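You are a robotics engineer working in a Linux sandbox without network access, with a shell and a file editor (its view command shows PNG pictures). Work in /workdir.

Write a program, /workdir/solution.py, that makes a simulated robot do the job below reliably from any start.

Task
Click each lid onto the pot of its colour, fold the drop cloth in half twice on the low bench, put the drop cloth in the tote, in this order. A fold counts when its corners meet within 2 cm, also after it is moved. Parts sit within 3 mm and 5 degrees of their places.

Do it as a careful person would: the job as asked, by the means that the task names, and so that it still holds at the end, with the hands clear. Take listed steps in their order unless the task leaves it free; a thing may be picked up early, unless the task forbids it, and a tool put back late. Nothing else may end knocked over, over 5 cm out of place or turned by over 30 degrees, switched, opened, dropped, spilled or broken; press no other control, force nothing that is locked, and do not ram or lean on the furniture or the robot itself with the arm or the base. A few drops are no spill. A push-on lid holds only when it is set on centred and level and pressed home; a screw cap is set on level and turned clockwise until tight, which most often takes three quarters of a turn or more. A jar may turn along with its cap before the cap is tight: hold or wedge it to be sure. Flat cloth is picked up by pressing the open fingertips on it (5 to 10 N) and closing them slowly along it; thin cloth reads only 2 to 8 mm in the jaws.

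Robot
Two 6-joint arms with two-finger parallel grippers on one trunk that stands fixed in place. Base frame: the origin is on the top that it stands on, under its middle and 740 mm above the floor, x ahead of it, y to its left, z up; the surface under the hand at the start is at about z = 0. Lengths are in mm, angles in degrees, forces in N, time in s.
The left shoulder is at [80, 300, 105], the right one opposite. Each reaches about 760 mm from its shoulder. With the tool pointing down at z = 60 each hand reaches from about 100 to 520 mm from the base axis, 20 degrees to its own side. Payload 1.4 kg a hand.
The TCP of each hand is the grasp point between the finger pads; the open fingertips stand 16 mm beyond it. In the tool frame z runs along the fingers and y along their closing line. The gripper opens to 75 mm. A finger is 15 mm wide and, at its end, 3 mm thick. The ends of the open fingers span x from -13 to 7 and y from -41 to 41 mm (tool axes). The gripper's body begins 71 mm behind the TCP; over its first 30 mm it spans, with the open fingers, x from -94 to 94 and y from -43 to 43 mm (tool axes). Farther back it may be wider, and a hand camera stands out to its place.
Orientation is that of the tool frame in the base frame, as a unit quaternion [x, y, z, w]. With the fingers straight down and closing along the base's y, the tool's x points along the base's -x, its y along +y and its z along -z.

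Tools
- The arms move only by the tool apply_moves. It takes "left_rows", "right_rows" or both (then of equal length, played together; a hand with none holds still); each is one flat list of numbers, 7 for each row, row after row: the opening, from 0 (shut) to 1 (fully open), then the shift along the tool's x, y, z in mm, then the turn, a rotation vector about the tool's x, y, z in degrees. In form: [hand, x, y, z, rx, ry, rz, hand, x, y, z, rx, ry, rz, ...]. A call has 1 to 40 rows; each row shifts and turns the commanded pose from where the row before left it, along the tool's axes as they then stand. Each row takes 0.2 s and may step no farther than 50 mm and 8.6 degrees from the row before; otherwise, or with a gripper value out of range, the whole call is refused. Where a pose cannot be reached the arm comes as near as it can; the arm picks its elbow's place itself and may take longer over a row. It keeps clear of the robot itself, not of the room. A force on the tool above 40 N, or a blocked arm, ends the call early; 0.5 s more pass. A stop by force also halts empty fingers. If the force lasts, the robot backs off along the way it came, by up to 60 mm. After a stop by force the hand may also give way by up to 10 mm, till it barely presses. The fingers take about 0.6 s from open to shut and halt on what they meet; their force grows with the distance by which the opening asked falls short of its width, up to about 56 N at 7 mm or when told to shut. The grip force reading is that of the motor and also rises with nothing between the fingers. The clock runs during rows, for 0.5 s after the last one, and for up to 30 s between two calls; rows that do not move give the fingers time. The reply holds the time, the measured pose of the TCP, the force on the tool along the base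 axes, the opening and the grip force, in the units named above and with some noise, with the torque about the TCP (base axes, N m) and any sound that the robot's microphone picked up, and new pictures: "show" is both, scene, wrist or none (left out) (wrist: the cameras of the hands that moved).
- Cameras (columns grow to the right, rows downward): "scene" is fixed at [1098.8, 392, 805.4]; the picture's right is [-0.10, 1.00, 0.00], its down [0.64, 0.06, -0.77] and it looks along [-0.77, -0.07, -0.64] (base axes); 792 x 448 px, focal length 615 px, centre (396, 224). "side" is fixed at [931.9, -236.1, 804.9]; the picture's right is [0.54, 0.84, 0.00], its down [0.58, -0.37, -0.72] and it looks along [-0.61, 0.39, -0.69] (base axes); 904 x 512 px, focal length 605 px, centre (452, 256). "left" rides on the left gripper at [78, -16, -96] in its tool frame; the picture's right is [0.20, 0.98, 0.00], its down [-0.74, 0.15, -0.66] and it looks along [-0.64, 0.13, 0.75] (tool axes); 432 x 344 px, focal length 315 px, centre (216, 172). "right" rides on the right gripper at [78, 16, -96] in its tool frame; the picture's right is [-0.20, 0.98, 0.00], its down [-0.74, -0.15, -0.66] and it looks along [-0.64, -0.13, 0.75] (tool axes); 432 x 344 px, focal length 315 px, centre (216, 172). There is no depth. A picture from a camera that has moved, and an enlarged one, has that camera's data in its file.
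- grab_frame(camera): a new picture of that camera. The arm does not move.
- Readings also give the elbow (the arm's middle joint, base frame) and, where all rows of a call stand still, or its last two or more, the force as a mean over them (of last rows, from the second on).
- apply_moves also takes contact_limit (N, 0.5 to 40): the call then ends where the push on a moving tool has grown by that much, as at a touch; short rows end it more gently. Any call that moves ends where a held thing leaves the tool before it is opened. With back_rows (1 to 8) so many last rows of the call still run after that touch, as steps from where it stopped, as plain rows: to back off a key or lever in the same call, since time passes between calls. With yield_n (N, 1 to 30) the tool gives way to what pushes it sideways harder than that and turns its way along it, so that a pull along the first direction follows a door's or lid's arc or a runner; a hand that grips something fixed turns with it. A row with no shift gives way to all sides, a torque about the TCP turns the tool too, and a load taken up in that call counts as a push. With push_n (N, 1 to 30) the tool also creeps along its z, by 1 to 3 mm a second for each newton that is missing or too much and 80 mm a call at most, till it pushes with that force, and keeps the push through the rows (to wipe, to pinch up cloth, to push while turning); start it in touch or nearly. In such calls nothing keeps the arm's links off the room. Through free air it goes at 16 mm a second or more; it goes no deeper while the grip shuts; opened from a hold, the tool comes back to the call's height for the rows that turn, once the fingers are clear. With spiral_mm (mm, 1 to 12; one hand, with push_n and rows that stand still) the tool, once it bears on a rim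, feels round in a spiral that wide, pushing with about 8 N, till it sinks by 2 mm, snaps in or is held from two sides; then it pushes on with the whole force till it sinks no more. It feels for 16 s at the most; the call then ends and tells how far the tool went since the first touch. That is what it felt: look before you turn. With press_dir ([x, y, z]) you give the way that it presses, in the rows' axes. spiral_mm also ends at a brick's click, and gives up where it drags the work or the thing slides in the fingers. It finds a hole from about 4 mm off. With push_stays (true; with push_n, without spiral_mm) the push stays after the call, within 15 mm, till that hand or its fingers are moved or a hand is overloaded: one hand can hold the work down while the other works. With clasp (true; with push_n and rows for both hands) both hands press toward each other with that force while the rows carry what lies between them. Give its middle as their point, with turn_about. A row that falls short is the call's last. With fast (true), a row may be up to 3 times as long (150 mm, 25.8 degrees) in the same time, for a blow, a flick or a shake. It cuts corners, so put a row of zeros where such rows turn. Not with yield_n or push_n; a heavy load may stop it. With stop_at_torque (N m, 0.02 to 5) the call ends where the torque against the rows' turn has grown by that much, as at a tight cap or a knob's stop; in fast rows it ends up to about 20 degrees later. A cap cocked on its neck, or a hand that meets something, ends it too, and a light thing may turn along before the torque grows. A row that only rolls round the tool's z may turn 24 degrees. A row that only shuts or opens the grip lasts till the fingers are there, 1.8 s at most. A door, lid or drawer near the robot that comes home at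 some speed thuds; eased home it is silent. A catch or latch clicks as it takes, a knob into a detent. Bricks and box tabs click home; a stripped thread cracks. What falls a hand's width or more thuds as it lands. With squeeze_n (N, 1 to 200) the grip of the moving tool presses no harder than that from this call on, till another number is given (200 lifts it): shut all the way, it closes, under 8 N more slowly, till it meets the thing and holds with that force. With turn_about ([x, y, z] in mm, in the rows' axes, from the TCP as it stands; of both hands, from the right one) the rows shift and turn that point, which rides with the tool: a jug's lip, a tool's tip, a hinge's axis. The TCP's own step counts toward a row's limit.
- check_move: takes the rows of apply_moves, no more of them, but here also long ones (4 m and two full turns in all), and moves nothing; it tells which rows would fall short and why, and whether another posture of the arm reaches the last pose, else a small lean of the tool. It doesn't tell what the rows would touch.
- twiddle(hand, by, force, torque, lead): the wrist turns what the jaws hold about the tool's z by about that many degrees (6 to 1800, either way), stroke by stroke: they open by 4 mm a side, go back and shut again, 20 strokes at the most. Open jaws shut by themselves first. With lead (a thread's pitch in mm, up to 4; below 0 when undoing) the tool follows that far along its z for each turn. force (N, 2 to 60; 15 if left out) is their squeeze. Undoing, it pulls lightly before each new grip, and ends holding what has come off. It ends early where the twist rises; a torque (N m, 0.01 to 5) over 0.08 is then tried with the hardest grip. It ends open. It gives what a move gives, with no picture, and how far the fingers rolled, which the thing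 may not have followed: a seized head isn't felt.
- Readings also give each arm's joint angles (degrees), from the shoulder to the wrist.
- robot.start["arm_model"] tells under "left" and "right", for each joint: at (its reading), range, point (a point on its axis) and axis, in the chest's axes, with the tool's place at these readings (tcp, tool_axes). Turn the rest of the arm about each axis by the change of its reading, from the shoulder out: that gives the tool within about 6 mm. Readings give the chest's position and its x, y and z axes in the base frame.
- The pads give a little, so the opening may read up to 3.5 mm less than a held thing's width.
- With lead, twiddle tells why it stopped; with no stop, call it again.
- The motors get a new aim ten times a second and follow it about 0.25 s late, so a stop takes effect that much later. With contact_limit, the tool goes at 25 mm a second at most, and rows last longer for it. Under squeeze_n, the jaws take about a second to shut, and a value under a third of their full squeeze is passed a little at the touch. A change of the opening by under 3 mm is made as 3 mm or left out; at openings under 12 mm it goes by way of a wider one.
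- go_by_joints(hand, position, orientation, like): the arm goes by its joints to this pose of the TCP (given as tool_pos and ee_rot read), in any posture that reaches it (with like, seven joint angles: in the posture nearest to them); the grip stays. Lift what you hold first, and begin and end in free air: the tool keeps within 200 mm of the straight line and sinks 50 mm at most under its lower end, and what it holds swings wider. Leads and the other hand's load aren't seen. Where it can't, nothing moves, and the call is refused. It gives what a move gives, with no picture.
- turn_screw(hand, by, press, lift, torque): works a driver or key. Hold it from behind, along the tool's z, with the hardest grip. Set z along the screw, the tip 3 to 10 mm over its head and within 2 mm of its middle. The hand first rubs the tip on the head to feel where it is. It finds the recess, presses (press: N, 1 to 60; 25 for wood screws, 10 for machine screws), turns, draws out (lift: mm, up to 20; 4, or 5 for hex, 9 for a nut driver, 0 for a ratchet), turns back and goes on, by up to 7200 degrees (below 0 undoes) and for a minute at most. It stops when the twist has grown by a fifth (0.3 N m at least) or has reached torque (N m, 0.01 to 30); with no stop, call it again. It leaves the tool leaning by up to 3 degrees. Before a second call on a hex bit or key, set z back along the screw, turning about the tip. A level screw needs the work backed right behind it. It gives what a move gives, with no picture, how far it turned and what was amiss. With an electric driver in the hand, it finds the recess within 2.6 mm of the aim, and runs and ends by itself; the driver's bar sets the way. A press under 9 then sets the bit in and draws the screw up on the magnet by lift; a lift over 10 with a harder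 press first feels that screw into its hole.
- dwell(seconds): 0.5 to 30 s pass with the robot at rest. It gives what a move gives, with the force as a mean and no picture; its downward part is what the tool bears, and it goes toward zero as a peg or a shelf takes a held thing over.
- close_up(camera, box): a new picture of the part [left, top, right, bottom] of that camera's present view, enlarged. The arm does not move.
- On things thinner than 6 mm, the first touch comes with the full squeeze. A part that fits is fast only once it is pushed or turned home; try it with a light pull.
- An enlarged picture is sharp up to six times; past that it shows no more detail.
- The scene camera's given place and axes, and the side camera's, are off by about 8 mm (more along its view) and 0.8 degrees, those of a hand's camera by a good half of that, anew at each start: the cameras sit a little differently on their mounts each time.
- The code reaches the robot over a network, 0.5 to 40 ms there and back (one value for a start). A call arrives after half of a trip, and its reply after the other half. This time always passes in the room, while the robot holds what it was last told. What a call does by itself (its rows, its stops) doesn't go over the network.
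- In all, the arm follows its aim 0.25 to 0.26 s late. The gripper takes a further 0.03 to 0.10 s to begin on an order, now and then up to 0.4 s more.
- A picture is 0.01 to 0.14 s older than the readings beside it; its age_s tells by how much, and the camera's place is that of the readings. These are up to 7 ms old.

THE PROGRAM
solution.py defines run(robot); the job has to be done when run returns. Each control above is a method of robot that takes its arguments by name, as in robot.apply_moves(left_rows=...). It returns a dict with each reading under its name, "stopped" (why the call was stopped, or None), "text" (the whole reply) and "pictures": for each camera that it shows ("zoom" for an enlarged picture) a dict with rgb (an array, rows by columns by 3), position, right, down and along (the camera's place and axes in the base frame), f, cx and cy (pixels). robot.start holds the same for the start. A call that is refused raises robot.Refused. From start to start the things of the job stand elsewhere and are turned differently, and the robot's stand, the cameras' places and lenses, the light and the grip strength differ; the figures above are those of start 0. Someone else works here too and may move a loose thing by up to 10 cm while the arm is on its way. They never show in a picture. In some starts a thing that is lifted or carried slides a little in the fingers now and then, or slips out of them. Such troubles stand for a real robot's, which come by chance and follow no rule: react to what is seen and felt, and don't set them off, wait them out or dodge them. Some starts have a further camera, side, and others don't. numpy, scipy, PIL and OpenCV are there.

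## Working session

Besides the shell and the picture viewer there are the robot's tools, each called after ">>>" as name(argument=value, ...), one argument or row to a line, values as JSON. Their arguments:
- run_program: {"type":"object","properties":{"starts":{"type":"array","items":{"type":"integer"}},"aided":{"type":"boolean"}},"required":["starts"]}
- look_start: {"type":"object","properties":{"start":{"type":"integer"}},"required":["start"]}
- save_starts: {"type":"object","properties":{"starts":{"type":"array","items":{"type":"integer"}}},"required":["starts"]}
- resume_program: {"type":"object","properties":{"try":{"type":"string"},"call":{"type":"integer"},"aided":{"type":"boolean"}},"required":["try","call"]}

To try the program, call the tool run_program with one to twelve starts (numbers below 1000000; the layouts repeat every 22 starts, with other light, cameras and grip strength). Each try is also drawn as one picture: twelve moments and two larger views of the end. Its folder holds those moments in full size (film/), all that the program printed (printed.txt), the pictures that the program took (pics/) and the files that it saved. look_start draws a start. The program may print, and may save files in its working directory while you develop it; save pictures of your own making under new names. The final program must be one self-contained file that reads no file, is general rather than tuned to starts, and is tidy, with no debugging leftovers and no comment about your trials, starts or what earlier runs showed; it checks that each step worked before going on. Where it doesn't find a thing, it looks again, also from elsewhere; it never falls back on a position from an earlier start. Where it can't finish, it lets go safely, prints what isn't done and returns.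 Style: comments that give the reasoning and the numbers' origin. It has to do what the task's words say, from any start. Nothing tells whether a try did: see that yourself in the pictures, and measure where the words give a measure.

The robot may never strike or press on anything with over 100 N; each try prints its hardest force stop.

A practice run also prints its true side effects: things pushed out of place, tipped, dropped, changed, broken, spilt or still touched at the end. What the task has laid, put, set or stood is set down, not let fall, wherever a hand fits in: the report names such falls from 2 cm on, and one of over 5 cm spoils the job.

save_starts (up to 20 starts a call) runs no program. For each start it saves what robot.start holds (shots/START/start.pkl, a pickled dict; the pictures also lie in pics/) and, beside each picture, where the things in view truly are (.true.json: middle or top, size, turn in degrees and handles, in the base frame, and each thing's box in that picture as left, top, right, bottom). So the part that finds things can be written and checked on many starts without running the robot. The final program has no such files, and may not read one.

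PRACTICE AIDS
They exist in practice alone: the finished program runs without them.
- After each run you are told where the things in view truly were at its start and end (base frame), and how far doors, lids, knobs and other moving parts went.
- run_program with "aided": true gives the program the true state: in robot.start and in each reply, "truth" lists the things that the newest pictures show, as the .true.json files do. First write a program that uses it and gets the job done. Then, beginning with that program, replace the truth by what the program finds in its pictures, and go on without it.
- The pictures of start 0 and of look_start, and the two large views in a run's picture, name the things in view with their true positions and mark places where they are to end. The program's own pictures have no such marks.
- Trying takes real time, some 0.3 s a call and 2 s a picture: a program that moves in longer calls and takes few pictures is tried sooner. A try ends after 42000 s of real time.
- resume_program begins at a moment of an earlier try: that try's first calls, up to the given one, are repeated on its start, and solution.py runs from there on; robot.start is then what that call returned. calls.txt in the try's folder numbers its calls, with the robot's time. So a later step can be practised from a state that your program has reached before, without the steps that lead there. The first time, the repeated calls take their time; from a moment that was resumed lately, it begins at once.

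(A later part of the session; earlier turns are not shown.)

View /workdir/view/a.png

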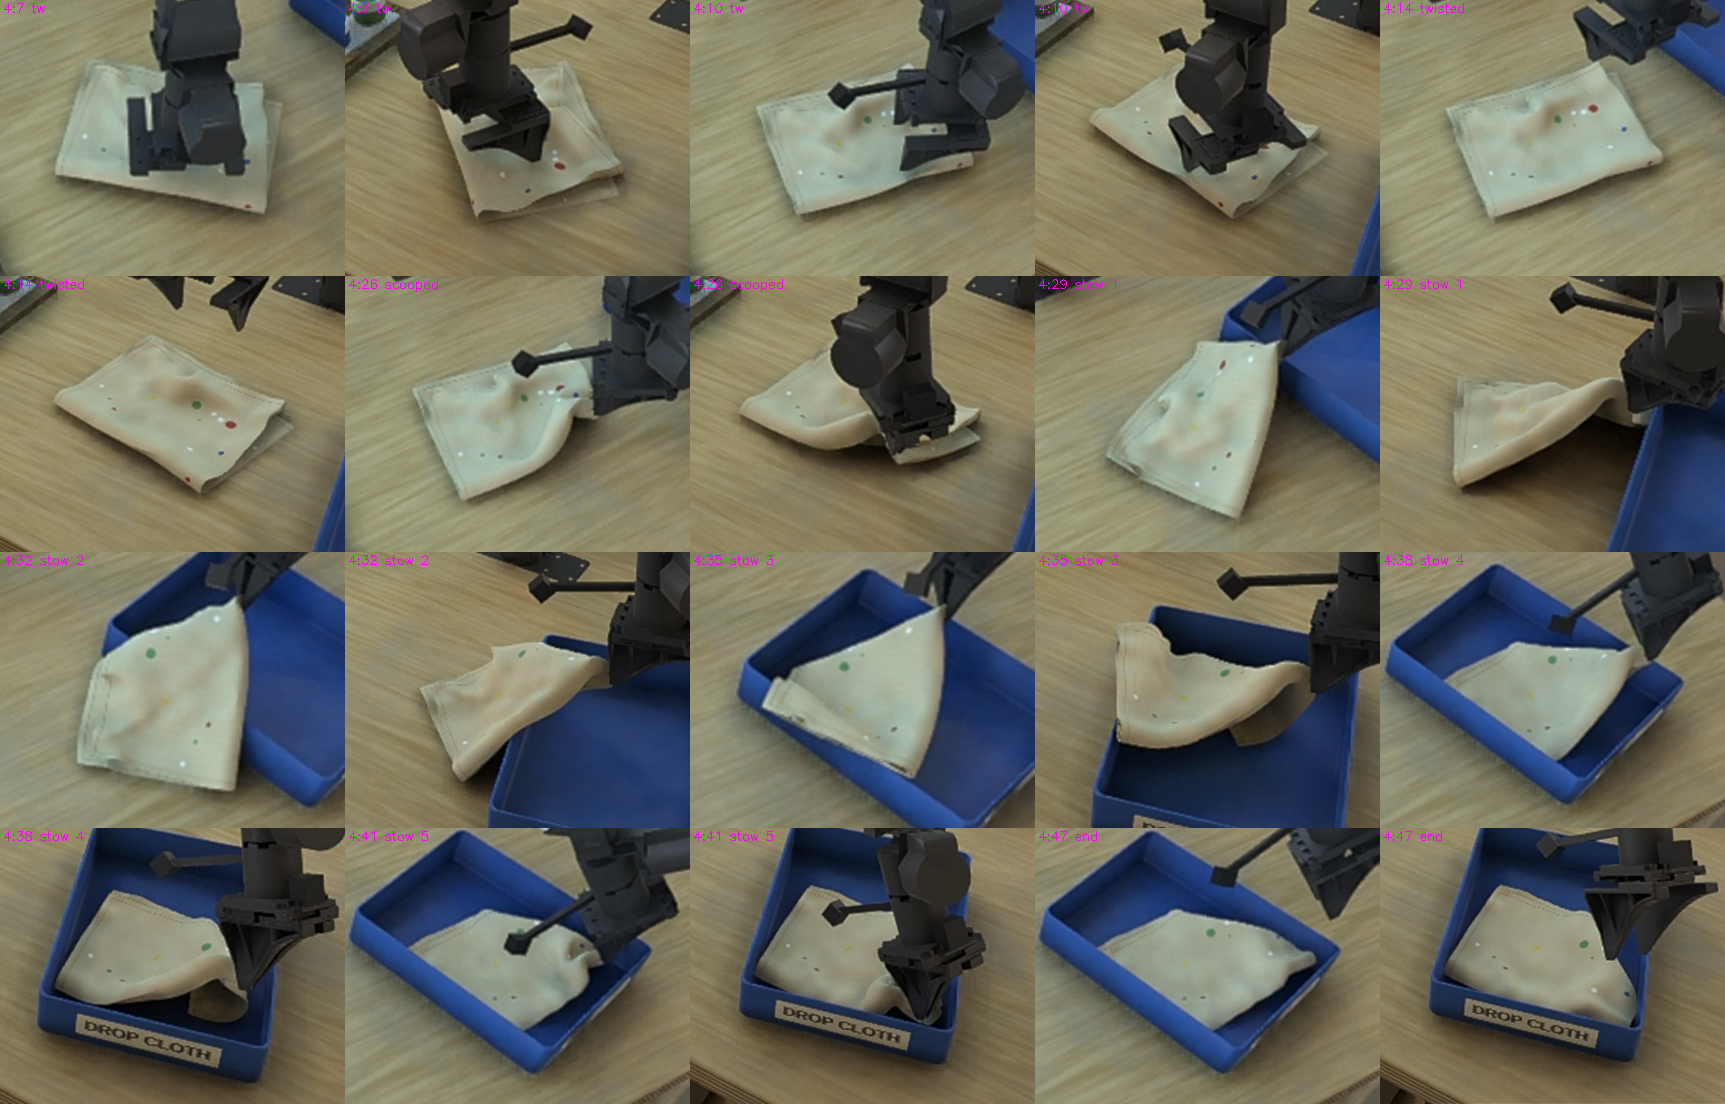

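```bash
cd /workdir; wc -l src/*; cat src/a_core.py src/b_motion.py
```

```text
   316 src/a_core.py
   273 src/b_motion.py
   382 src/c_sight.py
   389 src/d_survey.py
   248 src/e_lids.py
   234 src/f_hands.py
   209 src/g_chart.py
   529 src/h_spread.py
   435 src/i_fold.py
   115 src/j_stow.py
    34 src/z_run.py
  3164 total
import itertools
from contextlib import suppress
from functools import cached_property

import cv2
import numpy as np
from scipy.ndimage import binary_fill_holes, map_coordinates, maximum_filter1d
from scipy.spatial.transform import Rotation

# ----------------------------------------------------------------------------
# Geometry (mm and radians; base frame, the bench top is z = 0)
# ----------------------------------------------------------------------------

DEG = np.pi / 180
UP = np.array([0.0, 0.0, 1.0])
DOWN = np.diag([-1.0, 1.0, -1.0])  # tool axes: fingers down, closing along y


class Trouble(Exception):
    """A step has not worked; the text says why."""


SETBACKS = (Trouble, ValueError, IndexError)  # numpy's two tell that a search has come up empty


def unit(v):
    v = np.asarray(v, float)
    return v / np.maximum(np.linalg.norm(v, axis=-1, keepdims=True), 1e-9)


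def norm(v):
    return np.linalg.norm(v, axis=-1)


def turn(axis, angle):
    """Rotation matrices about coordinate axis 0, 1 or 2."""
    angle = np.asarray(angle, float)
    i, j = (axis + 1) % 3, (axis + 2) % 3
    m = np.zeros(angle.shape + (3, 3))
    m[..., axis, axis] = 1
    m[..., i, i] = m[..., j, j] = np.cos(angle)
    m[..., j, i] = np.sin(angle)
    m[..., i, j] = -np.sin(angle)
    return m


def from_rotvec(v):
    return Rotation.from_rotvec(v).as_matrix()


def to_rotvec(m):
    return Rotation.from_matrix(m).as_rotvec()


def heading(v):
    v = np.asarray(v, float)
    return np.arctan2(v[..., 1], v[..., 0])


def along(angle):
    """Level unit vectors with these headings."""
    angle = np.asarray(angle, float)
    return np.stack([np.cos(angle), np.sin(angle), 0 * angle], -1)


def wrap(angle):
    return (angle + np.pi) % (2 * np.pi) - np.pi


def at_height(p, z):
    p = np.asarray(p, float)
    return np.stack([p[..., 0], p[..., 1], z + 0 * p[..., 0]], -1)


def tool_axes(yaw, lean=0.0, swing=0.0):
    """The hand turned by yaw about the vertical, its tips leant ahead about the
    closing line and swung sideways."""
    return turn(2, yaw) @ turn(1, -np.asarray(lean, float)) @ turn(0, swing) @ DOWN


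def grid(*axes):
    return [a.ravel() for a in np.meshgrid(*axes, indexing="ij")]


def box_corners(centre, half):
    signs = np.array(list(itertools.product((-1, 1), repeat=3)))
    return np.asarray(centre, float) + signs * half


class Unknown:
    """Numbers for the pictures to settle: what is expected, and how far off they may be."""

    def __init__(self, give, expected=0.0):
        self.give = np.array(give, float)
        self.expected = np.zeros(len(give)) + expected
        self.value = self.expected.copy()


class View:
    """A picture with its pinhole camera; axes has the rows right, down, along."""

    def __init__(self, picture):
        self.rgb = picture["rgb"]
        self.size = np.array(self.rgb.shape[1::-1])
        self.f = picture["f"]
        self.centre = np.array([picture["cx"], picture["cy"]]) - 0.5
        u, _, v = np.linalg.svd([picture["right"], picture["down"], picture["along"]])
        self.told = np.array(picture["position"], float), u @ v
        self.place, self.axes = self.told

    def pixel(self, points):
        q = (np.asarray(points, float) - self.place) @ self.axes.T
        return self.centre + self.f * q[..., :2] / np.maximum(q[..., 2:], 1.0)

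    def ray(self, pixels):
        xy = (np.asarray(pixels, float) - self.centre) / self.f
        return unit(np.concatenate([xy, np.ones_like(xy[..., :1])], -1) @ self.axes)

    def on_level(self, pixels, z):
        d = self.ray(pixels)
        return self.place + d * ((z - self.place[2]) / np.minimum(d[..., 2], -1e-3))[..., None]

    def shows(self, points, border=2):
        u = self.pixel(points)
        return np.all((u > border) & (u < self.size - 1 - border), -1)

    def sample(self, image, points):
        """The image's values at these places in the room, 0 outside the picture."""
        u = self.pixel(points)
        return map_coordinates(image, [u[..., 1], u[..., 0]], order=1)

    def mm_per_pixel(self, point):
        return norm(point - self.place) / self.f


# ----------------------------------------------------------------------------
# One arm: kinematics, the error of its readings, its bulk
# ----------------------------------------------------------------------------

# Link sizes from robot.start["arm_model"]. The six angles are base yaw, shoulder,
# elbow, wrist pitch, wrist swing and roll, all 0 with the upper arm upright and
# the fingers down.
SHOULDER_OUT, UPPER_ARM, FOREARM, WRIST_DROP = 20.0, 264.0, np.array([245.0, 0, 60]), 74.0
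WRIST_TO_TCP = np.array([44.0, 0, 166.3])
TIP = np.array([3.0, 0, 16])  # middle of the fingers' ends, tool axes
JAW = 75.0
# Joint springs in N mm per radian, from motor torque over lag when pressing.
STIFFNESS = np.array([80.0, 80, 80, 10, 10, 10]) * 1000
BACKLASH = 0.25 * DEG  # of the base joint, behind its encoder
USUAL_POSTURE = np.array([0, 22, -10, -12, 0, 0]) * DEG


class Arm:
    def __init__(self, name, reply):
        self.name = name
        self.side = 1 if name == "left" else -1
        yaw = sorted([148 * self.side, -173 * self.side])
        # The elbow is kept 19 degrees short of straight, where the arm is singular.
        self.low = np.array([yaw[0], -88, -57, -178, -88, -118]) * DEG
        self.high = np.array([yaw[1], 118, 85, -2, 88, 118]) * DEG
        # Found by the survey: joint offsets (6), their slopes over the angle (6), the shift (3)
        # and turn (3) of the camera on its mount, and the TCP's error in the usual posture (3).
        # That error is small however large the offsets are, so they shift the base against it.
        self.errors = Unknown(np.repeat([3 * DEG, 0.7 * DEG, 5, 0.5 * DEG, 5], [6, 6, 3, 3, 3]))
        self.lever = np.zeros((3, 6))
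        self.lever = self.jacobian(USUAL_POSTURE, self.forward(USUAL_POSTURE)[0])
        self.blur = 6.0  # how far the fingers may be from where its camera expects them
        self.local = np.zeros(6)  # what the latest close look adds to the error model
        self.slack = 0.0
        self.read(reply)
        self.aim = self.reading.copy()  # what the motors are told
        self.lead = np.zeros(6)  # the part of the aim that only overcomes friction
        self.wound = np.zeros(6)  # the part of the aim that presses on the work
        self.grip = min(self.opening / JAW, 1.0)
        self.wish = DOWN  # the tool's axes while it carries cloth, as far as the joints allow
        self.hold = None  # how it holds the cloth
        self.dropped = self.base  # where it last let go of the cloth

    @property
    def drift(self):
        return self.errors.value[18:] - self.lever @ self.errors.value[:6]

    @property
    def base(self):
        return self.drift + [60, 300 * self.side, 105]

    def read(self, reply):
        place = reply[self.name + "_tool_pos"] + self.drift
        axes = Rotation.from_quat(reply[self.name + "_ee_rot"]).as_matrix()
        self.reading = self.inverse(place, axes, clip=True)
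        self.opening = reply[self.name + "_opening"]
        self.squeeze = reply[self.name + "_gripper_force"]

    def chain(self, q):
        """Points on the six joints and the TCP, the joints' axes, and the tool's axes."""
        q = np.asarray(q, float)
        r1 = turn(2, q[..., 0])
        r2 = r1 @ turn(1, q[..., 1])
        r3 = r2 @ turn(1, q[..., 2])
        r4 = r3 @ turn(1, q[..., 3])
        r5 = r4 @ turn(0, q[..., 4])
        tool = r5 @ turn(2, q[..., 5]) @ DOWN
        base = self.base
        shoulder = base + SHOULDER_OUT * r1[..., 0]
        elbow = shoulder + UPPER_ARM * r2[..., 2]
        pitch = elbow + r3 @ FOREARM
        wrist = pitch - WRIST_DROP * r4[..., 2]
        points = [base + 0 * wrist, shoulder, elbow, pitch, wrist, wrist,
                  wrist + tool @ WRIST_TO_TCP]
        axes = [r1[..., 2], r1[..., 1], r1[..., 1], r1[..., 1], r4[..., 0], r5[..., 2]]
        return np.stack(points, -2), np.stack(axes, -2), tool

    def forward(self, q):
        points, _, tool = self.chain(q)
        return points[..., 6, :], tool

    def inverse(self, place, tool, clip=False):
        """Joint angles, elbow up, for TCP poses; NaN where the arm is too short."""
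        wrist = place - tool @ WRIST_TO_TCP - self.base
        yaw = heading(wrist)
        m = turn(2, -yaw) @ tool @ DOWN
        pitch = np.arctan2(m[..., 0, 2], m[..., 2, 2])
        out = norm(wrist[..., :2]) - SHOULDER_OUT + WRIST_DROP * np.sin(pitch)
        up = wrist[..., 2] + WRIST_DROP * np.cos(pitch)
        fore = norm(FOREARM)
        cos = (out ** 2 + up ** 2 - UPPER_ARM ** 2 - fore ** 2) / (2 * UPPER_ARM * fore)
        bend = np.arccos(np.clip(cos, -1, 1))
        if not clip:
            bend = np.where(np.abs(cos) > 1, np.nan, bend)
        shoulder = np.arctan2(out, up) - np.arctan2(fore * np.sin(bend),
                                                    UPPER_ARM + fore * np.cos(bend))
        elbow = bend - np.arctan2(FOREARM[0], FOREARM[2])
        return np.stack([yaw, shoulder, elbow, pitch - shoulder - elbow,
                         np.arcsin(np.clip(-m[..., 1, 2], -1, 1)),
                         np.arctan2(m[..., 1, 0], m[..., 1, 1])], -1)

    def for_tip(self, tip, tool):
        return self.inverse(tip - tool @ TIP, tool)

    def true_angles(self, reading):
        offset, slope = self.errors.value[:12].reshape(2, 6)
        return reading + offset + slope * (reading - USUAL_POSTURE)

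    def read_angles(self, q):
        offset, slope = self.errors.value[:12].reshape(2, 6)
        return (q - self.local - offset + slope * USUAL_POSTURE) / (1 + slope)

    @property
    def q(self):
        """Where the links truly are."""
        return self.true_angles(self.reading) + self.local - [self.slack, 0, 0, 0, 0, 0]

    @property
    def pose(self):
        return self.forward(self.q)

    @property
    def tip(self):
        place, tool = self.pose
        return place + tool @ TIP

    def ends(self, margin):
        """The lowest and the highest true angles that leave the joints this margin."""
        return self.true_angles(self.low + margin), self.true_angles(self.high - margin)

    def room_in_joints(self, q):
        """The least angle to a joint's end; negative where q is out of reach."""
        reading = self.read_angles(q)
        room = np.minimum(reading - self.low, self.high - reading).min(-1)
        return np.where(np.isnan(room), -1.0, room)

    def friction(self, q):
        """How far each joint trails a slow aim. Measured by moving to and fro: the
        shoulder's share grows with the arm's reach, as its load does."""
        reach = norm((self.chain(q)[0][..., 3, :] - self.base)[..., :2])
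        trail = np.zeros(np.shape(q)) + [0.2, 0, 0.8, 0.8, 0.9, 0.8]
        trail[..., 1] = np.clip(reach / 500 + 0.3, 0.5, 1.4)
        return trail * DEG

    def jacobian(self, q, point):
        points, axes, _ = self.chain(q)
        return np.cross(axes, point - points[:6]).T

    def hand_bulk(self, opening):
        """Spheres (x, y, z, radius; tool axes) that fill fingers, body and camera."""
        spheres = [(78, -16 * self.side, -100, 17), (40, -8 * self.side, -110, 10),
                   (-44, 0, -105, 34), (-44, 0, -150, 34)]
        for sign in (-1, 1):
            # A finger is a wedge: (z, its two edges in x, its thickness).
            for z, back, front, thick in ((14.5, 0, 5, 3), (6, -6, 5, 5), (-4, -13, 4, 7),
                                          (-18, -23, 2, 11), (-35, -36, -2, 18),
                                          (-55, -62, -8, 26)):
                for x in (back, front):
                    spheres.append((x, sign * (opening + thick) / 2, z, thick / 2))
            spheres += [(x, sign * y, -80, 13) for x in (-80, -45, -10)
                        for y in (20, max(40, opening / 2 + 22))]
        return np.array(spheres, float)

    def bulk(self, q, opening=None):
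        """Centres and radii of spheres that fill the arm; the links' come first."""
        points, axes, tool = self.chain(q)
        shoulder, elbow, pitch, wrist = (points[..., i, :] for i in (1, 2, 3, 4))
        links = [shoulder + (elbow - shoulder) * t for t in (0, 0.25, 0.5, 0.75, 1)]
        links += [elbow + (pitch - elbow) * t for t in (0.25, 0.5, 0.75, 1)]
        links += [wrist, wrist + 50 * axes[..., 4, :]]
        hand = self.hand_bulk(self.grip * JAW if opening is None else opening)
        placed = points[..., 6:, :] + hand[:, :3] @ np.swapaxes(tool, -1, -2)
        radii = np.r_[50, 40, 40, 42, 52, 45, 42, 42, 48, 36, 36, hand[:, 3]]
        return np.concatenate([np.stack(links, -2), placed], -2), radii


LINK_SPHERES = 11
# The spheres of Arm.bulk in convex groups: links, the hand's body, then the two fingers.
ARM_PARTS = [np.r_[0:5], np.r_[4:9], np.r_[8:11], np.r_[9:11, 13:15, 27:33, 45:51],
             np.r_[11:13], np.r_[15:27], np.r_[33:45]]



# ----------------------------------------------------------------------------
# Moving the arms
# ----------------------------------------------------------------------------

ROW_SHIFT, ROW_TURN = 49.0, 8.4 * DEG  # just under what apply_moves allows


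def joint_line(q0, q1):
    steps = int(np.abs(q1 - q0).max() / (1.5 * DEG)) + 2
    return np.linspace(q0, q1, steps)


def pose_line(pose0, pose1, steps=None):
    """Places and tool axes on the straight way between two poses."""
    (p0, r0), (p1, r1) = pose0, pose1
    rotvec = to_rotvec(r0.T @ r1)
    steps = steps or int(max(norm(p1 - p0) / 5, norm(rotvec) / (1.5 * DEG))) + 2
    t = np.linspace(0, 1, steps)[:, None]
    return p0 + (p1 - p0) * t, r0 @ from_rotvec(rotvec * t)


def box_distance(points, centre, yaw, half):
    local = np.abs((points - centre) @ turn(2, yaw)) - half
    return norm(np.maximum(local, 0)) + np.minimum(local.max(-1), 0)


def post_distance(points, centre, radius, top):
    """Distance to an upright cylinder that stands on the bench."""
    out = norm(points[..., :2] - centre[:2]) - radius
    up = points[..., 2] - top
    return np.hypot(np.maximum(out, 0), np.maximum(up, 0)) + np.minimum(np.maximum(out, up), 0)


class Mover:
    """Plays paths of true joint angles, and knows what the arms may run into."""

    def __init__(self, robot):
        self.robot = robot
        self.reply = robot.start
        self.left, self.right = Arm("left", robot.start), Arm("right", robot.start)
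        self.arms = (self.left, self.right)
        self.things = []  # each has a method distance(points)
        self.sounds = ""
        self.stop = None  # why the last move was cut short

    def other(self, arm):
        return self.right if arm is self.left else self.left

    # -- clearance ------------------------------------------------------------

    def clearance(self, arm, q, opening=None, ignore=(), touch=0.0):
        """The arm's least gap to the things, the bench and the robot's fixed parts. The
        fingertips' gap to the bench counts as wider by touch."""
        q = np.nan_to_num(q)
        centres, radii = arm.bulk(q, opening)
        gap = centres[..., 2] + touch * (radii < 6)
        for thing in self.things:
            if thing not in ignore:
                gap = np.minimum(gap, thing.distance(centres))
        # The trunk is a post on a foot. A higher bench with bottles stands behind it. The
        # radii include the 25 mm or so by which check_move keeps off the robot's own parts.
        origin = np.zeros(3)
        gap = np.minimum(gap, post_distance(centres, origin, 85, 115))
        gap = np.minimum(gap, post_distance(centres, origin, 50, 1500))
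        gap = np.minimum(gap, centres[..., 0] + 140)
        gap = np.minimum(gap, post_distance(centres, self.other(arm).base, 75, 170))
        own = post_distance(centres[..., LINK_SPHERES:, :], arm.base, 78, 170)
        upper = norm(centres[..., LINK_SPHERES:, None, :] - centres[..., None, 1:4, :])
        own = np.minimum(own, upper.min(-1) - 62)
        # The two spheres at the shoulder never leave the arm's own foot.
        return np.minimum((gap - radii)[..., 2:].min(-1), (own - radii[LINK_SPHERES:]).min(-1))

    def gap_between(self, arm, q, q_other=None):
        """The least gap between this arm at q and the other one."""
        other = self.other(arm)
        a, ra = arm.bulk(np.nan_to_num(q))
        b, rb = other.bulk(other.q if q_other is None else np.nan_to_num(q_other))
        keep = (ra > 8) | (ra < 2)  # the fingers' middles add nothing here
        d = norm(a[..., keep, None, :] - b[..., None, keep, :]) - ra[keep, None] - rb[keep]
        return d.min((-1, -2)) - 30  # the robot refuses to bring its arms nearer

    def is_free(self, arm, q, gap=15.0, **options):
        q = np.asarray(q)
        free = np.atleast_1d(arm.room_in_joints(q) > 2.5 * DEG)
        q = np.atleast_2d(q)
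        if free.any():
            free[free] = self.clearance(arm, q[free], **options) > gap
        if free.any():
            free[free] = self.gap_between(arm, q[free]) > 15
        return free

    # -- playing rows ---------------------------------------------------------

    def send(self, aims, grips=None, **options):
        """Takes each arm's aims, one a row. False if the robot stopped on the way."""
        count = len(next(iter(aims.values())))
        poses = {arm: arm.forward(np.vstack([arm.aim, aims[arm]])) for arm in aims}
        rows = {arm: [] for arm in aims}
        stride = 3 if options.get("fast") else 1
        for k in range(count):
            steps = {arm: (p[k + 1] - p[k], to_rotvec(r[k].T @ r[k + 1]))
                     for arm, (p, r) in poses.items()}
            parts = int(max(max(norm(shift) / ROW_SHIFT, norm(rotvec) / ROW_TURN)
                            for shift, rotvec in steps.values()) / stride) + 1
            for arm, (shift, rotvec) in steps.items():
                if grips and arm in grips:
                    arm.grip = float(np.clip(grips[arm][k], 0, 1))
                for i in range(parts):
                    axes = poses[arm][1][k] @ from_rotvec(rotvec * i / parts)
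                    rows[arm].append([arm.grip, *(shift @ axes / parts), *(rotvec / parts / DEG)])
        for first in range(0, len(next(iter(rows.values()))), 40):
            try:
                self.take(self.robot.apply_moves(**options, **{
                    arm.name + "_rows": np.round(rows[arm][first:first + 40], 4).ravel().tolist()
                    for arm in rows}))
                short = "out of reach" in self.reply["text"]
                self.stop = self.reply["stopped"] or ("out of reach" if short else None)
            except self.robot.Refused as refusal:
                self.stop = str(refusal)
                note('refused', refusal)
            if self.stop:
                for arm in aims:
                    self.reset_aim(arm)
                return False
        for arm in aims:
            arm.aim = np.array(aims[arm][-1])
        return True

    def reset_aim(self, arm):
        """After a stop the robot's own aim is unknown. Going to where the hand is sets it."""
        try:
            self.take(self.robot.go_by_joints(
                hand=arm.name, position=self.reply[arm.name + "_tool_pos"],
                orientation=self.reply[arm.name + "_ee_rot"]))
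        except self.robot.Refused:
            pass
        arm.aim, arm.lead, arm.wound = arm.reading.copy(), np.zeros(6), np.zeros(6)

    def take(self, reply):
        self.reply = reply
        self.sounds += " ".join(line for line in reply["text"].split("\n") if "heard" in line)
        for arm in self.arms:
            arm.read(reply)

    def follow(self, paths, speed=180.0, rest=0, ease=(2, 3)):
        """Plays paths of true joint angles (of equal length) together, at this speed of
        the TCP in mm/s, easing in and out over so many rows."""
        cost = 0
        for arm, path in paths.items():
            if arm.room_in_joints(path).min() < min(arm.room_in_joints(arm.q), 0) - 0.5 * DEG:
                raise Trouble(f"the {arm.name} arm cannot reach")
            place, tool = arm.forward(path)
            angle = norm(to_rotvec(np.swapaxes(tool[:-1], 1, 2) @ tool[1:]))
            angle = np.maximum(angle, np.abs(np.diff(path, axis=0)).max(1) / 1.5)
            cost = np.maximum(cost, np.maximum(norm(np.diff(place, axis=0)) / (0.2 * speed),
                                               angle / (DEG * np.clip(speed / 25, 3, 7.5))))
        cost = np.r_[0, np.cumsum(cost + 1e-9)]
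        rows = np.arange(1, int(cost[-1] + sum(ease) / 2) + 1)
        pace = np.minimum(1, np.minimum(rows / ease[0], rows[::-1] / ease[1]))
        marks = np.cumsum(pace) / pace.sum() * cost[-1]
        marks = np.r_[marks, [marks[-1]] * rest]
        return self.send({arm: self.aims_for(arm, np.stack([np.interp(marks, cost, j) for j in path.T], 1))
                          for arm, path in paths.items()})

    @staticmethod
    def aims_for(arm, path):
        """The motors' aims for these true joint angles. Each joint's leads by its friction."""
        wanted = arm.read_angles(path)
        trail = arm.friction(wanted)
        trail[:, 0] += BACKLASH
        now = arm.reading - [arm.slack, 0, 0, 0, 0, 0]
        # What friction and pressing do not explain of the present lag is sag; it holds nearby.
        sag = np.clip(arm.aim - arm.reading - arm.lead - arm.wound, -1.5 * DEG, 1.5 * DEG)
        leads = []
        for step, most in zip(np.diff(np.vstack([now, wanted]), axis=0), trail):
            # The lead builds up over the first half degree of a joint's travel.
            arm.lead = np.clip(arm.lead + 4 * step, -most, most)
            arm.slack = np.clip(arm.slack + 4 * step[0], -BACKLASH, BACKLASH)
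            leads.append(arm.lead)
        fade = np.exp(-norm(wanted - now) / (40 * DEG))[:, None]
        return np.clip(wanted + leads + sag * fade + arm.wound, arm.low, arm.high)

    def wait(self, arm, rows=2):
        return self.send({arm: [arm.aim] * rows})

    def set_jaws(self, openings, rows=1):
        """Brings the jaws of these arms to these widths in so many rows."""
        grips = {arm: np.linspace(arm.grip, width / JAW, rows + 1)[1:]
                 for arm, width in openings.items()}
        return self.send({arm: [arm.aim] * rows for arm in openings}, grips)

    def straight(self, arm, place, tool=None, speed=120.0, rest=0):
        pose = arm.pose
        line = pose_line(pose, (place, pose[1] if tool is None else tool))
        return self.follow({arm: arm.inverse(*line)}, speed, rest)

    def nudge(self, arm, shift):
        """A small, exact shift of the fingertips by the three big joints. A joint that turns
        back must first wind its spring through the friction; that is done in parts, so that
        it does not overshoot."""
        step = np.linalg.solve(arm.jacobian(arm.q, arm.tip)[:, :3], shift)
        step[np.abs(step) < 0.04 * DEG] = 0
        way, most = np.sign(step), arm.friction(arm.q)[:3] + [BACKLASH, 0, 0]
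        wound = way * arm.lead[:3] / most
        lead = np.where(way == 0, arm.lead[:3], way * most * np.clip(wound + 0.25, 0.25, 1))
        start, before = arm.aim, arm.reading
        aim = start + np.r_[0.9 * step + lead - arm.lead[:3], 0, 0, 0]
        played = self.send({arm: [start + (aim - start) * t for t in (0.5, 0.85, 1, 1)]})
        moved = (arm.reading - before)[:3]
        slack = np.clip(arm.slack + moved[0], -BACKLASH, BACKLASH)
        moved[0] -= slack - arm.slack
        arm.slack = slack
        arm.lead[:3] = np.where(way * moved > 0.05 * DEG, way * most,
                                np.clip(lead + 0.9 * step, -most, most))
        return played

    def settle(self, arm, tip, tolerance=1.5, tries=4):
        for _ in range(tries):
            error = tip - arm.tip
            pushing = norm(self.reply[arm.name + "_force"]) > 12
            if norm(error) < tolerance or pushing or not self.nudge(arm, error):
                break

    def bear(self, arm, force, rows=3):
        """Winds the joints' springs so that the fingertips push with just this force. A
        plain shift of the soft arm into the work would also drag it sideways."""
        rest, arm.wound = arm.aim - arm.wound, arm.jacobian(arm.q, arm.tip).T @ force / STIFFNESS
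        return self.send({arm: np.linspace(arm.aim, rest + arm.wound, rows + 1)[1:]})

    # -- free travel ----------------------------------------------------------

    def route(self, arm, goal):
        """A clear path to the goal: the straight one in the joints, or over postures
        with the hand raised and drawn in."""
        start = arm.q

        def wide_enough(gaps, way):
            """25 mm, or near an end of the way as much as is there."""
            ends = np.minimum(gaps[0] + 0.1 * way, max(gaps[-1], 4) + 0.1 * (way[-1] - way))
            return np.all(gaps > np.minimum(25, ends - 4))

        def raised(q, shoulder, elbow):
            pitch = min(-8 * DEG, q[1:4].sum() - (shoulder + elbow) * DEG)
            return np.r_[q[0], shoulder * DEG, elbow * DEG, pitch, 0.5 * q[4], q[5]]

        def lifted(q, by):
            return q - np.array([0, by, by, -by / 2, 0, 0]) * DEG

        options = [[]]
        for by in (6, 12, 20):
            options += [[lifted((start + goal) / 2, by)], [lifted(start, by), lifted(goal, by)]]
        for posture in ((0, -15), (-20, 0), (-35, 15)):
            high = [raised(start, *posture), raised(goal, *posture)]
            options += [high, [lifted(start, 8), *high, lifted(goal, 8)]]
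        for vias in options:
            stops = [start, *(np.clip(via, *arm.ends(6 * DEG)) for via in vias), goal]
            path = np.vstack([joint_line(a, b) for a, b in zip(stops, stops[1:])])
            way = np.r_[0, np.cumsum(norm(np.diff(arm.forward(path)[0], axis=0)))]
            if (wide_enough(self.clearance(arm, path), way)
                    and wide_enough(self.gap_between(arm, path), way)):
                return path
        return None

    def travel(self, arm, goal, speed=240.0, rest=0):
        for _ in range(2):
            path = self.route(arm, goal)
            if path is None:
                raise Trouble(f"no clear way for the {arm.name} arm")
            if self.follow({arm: path}, speed, rest):
                return
        raise Trouble(f"the {arm.name} arm was stopped: {self.stop}")
```

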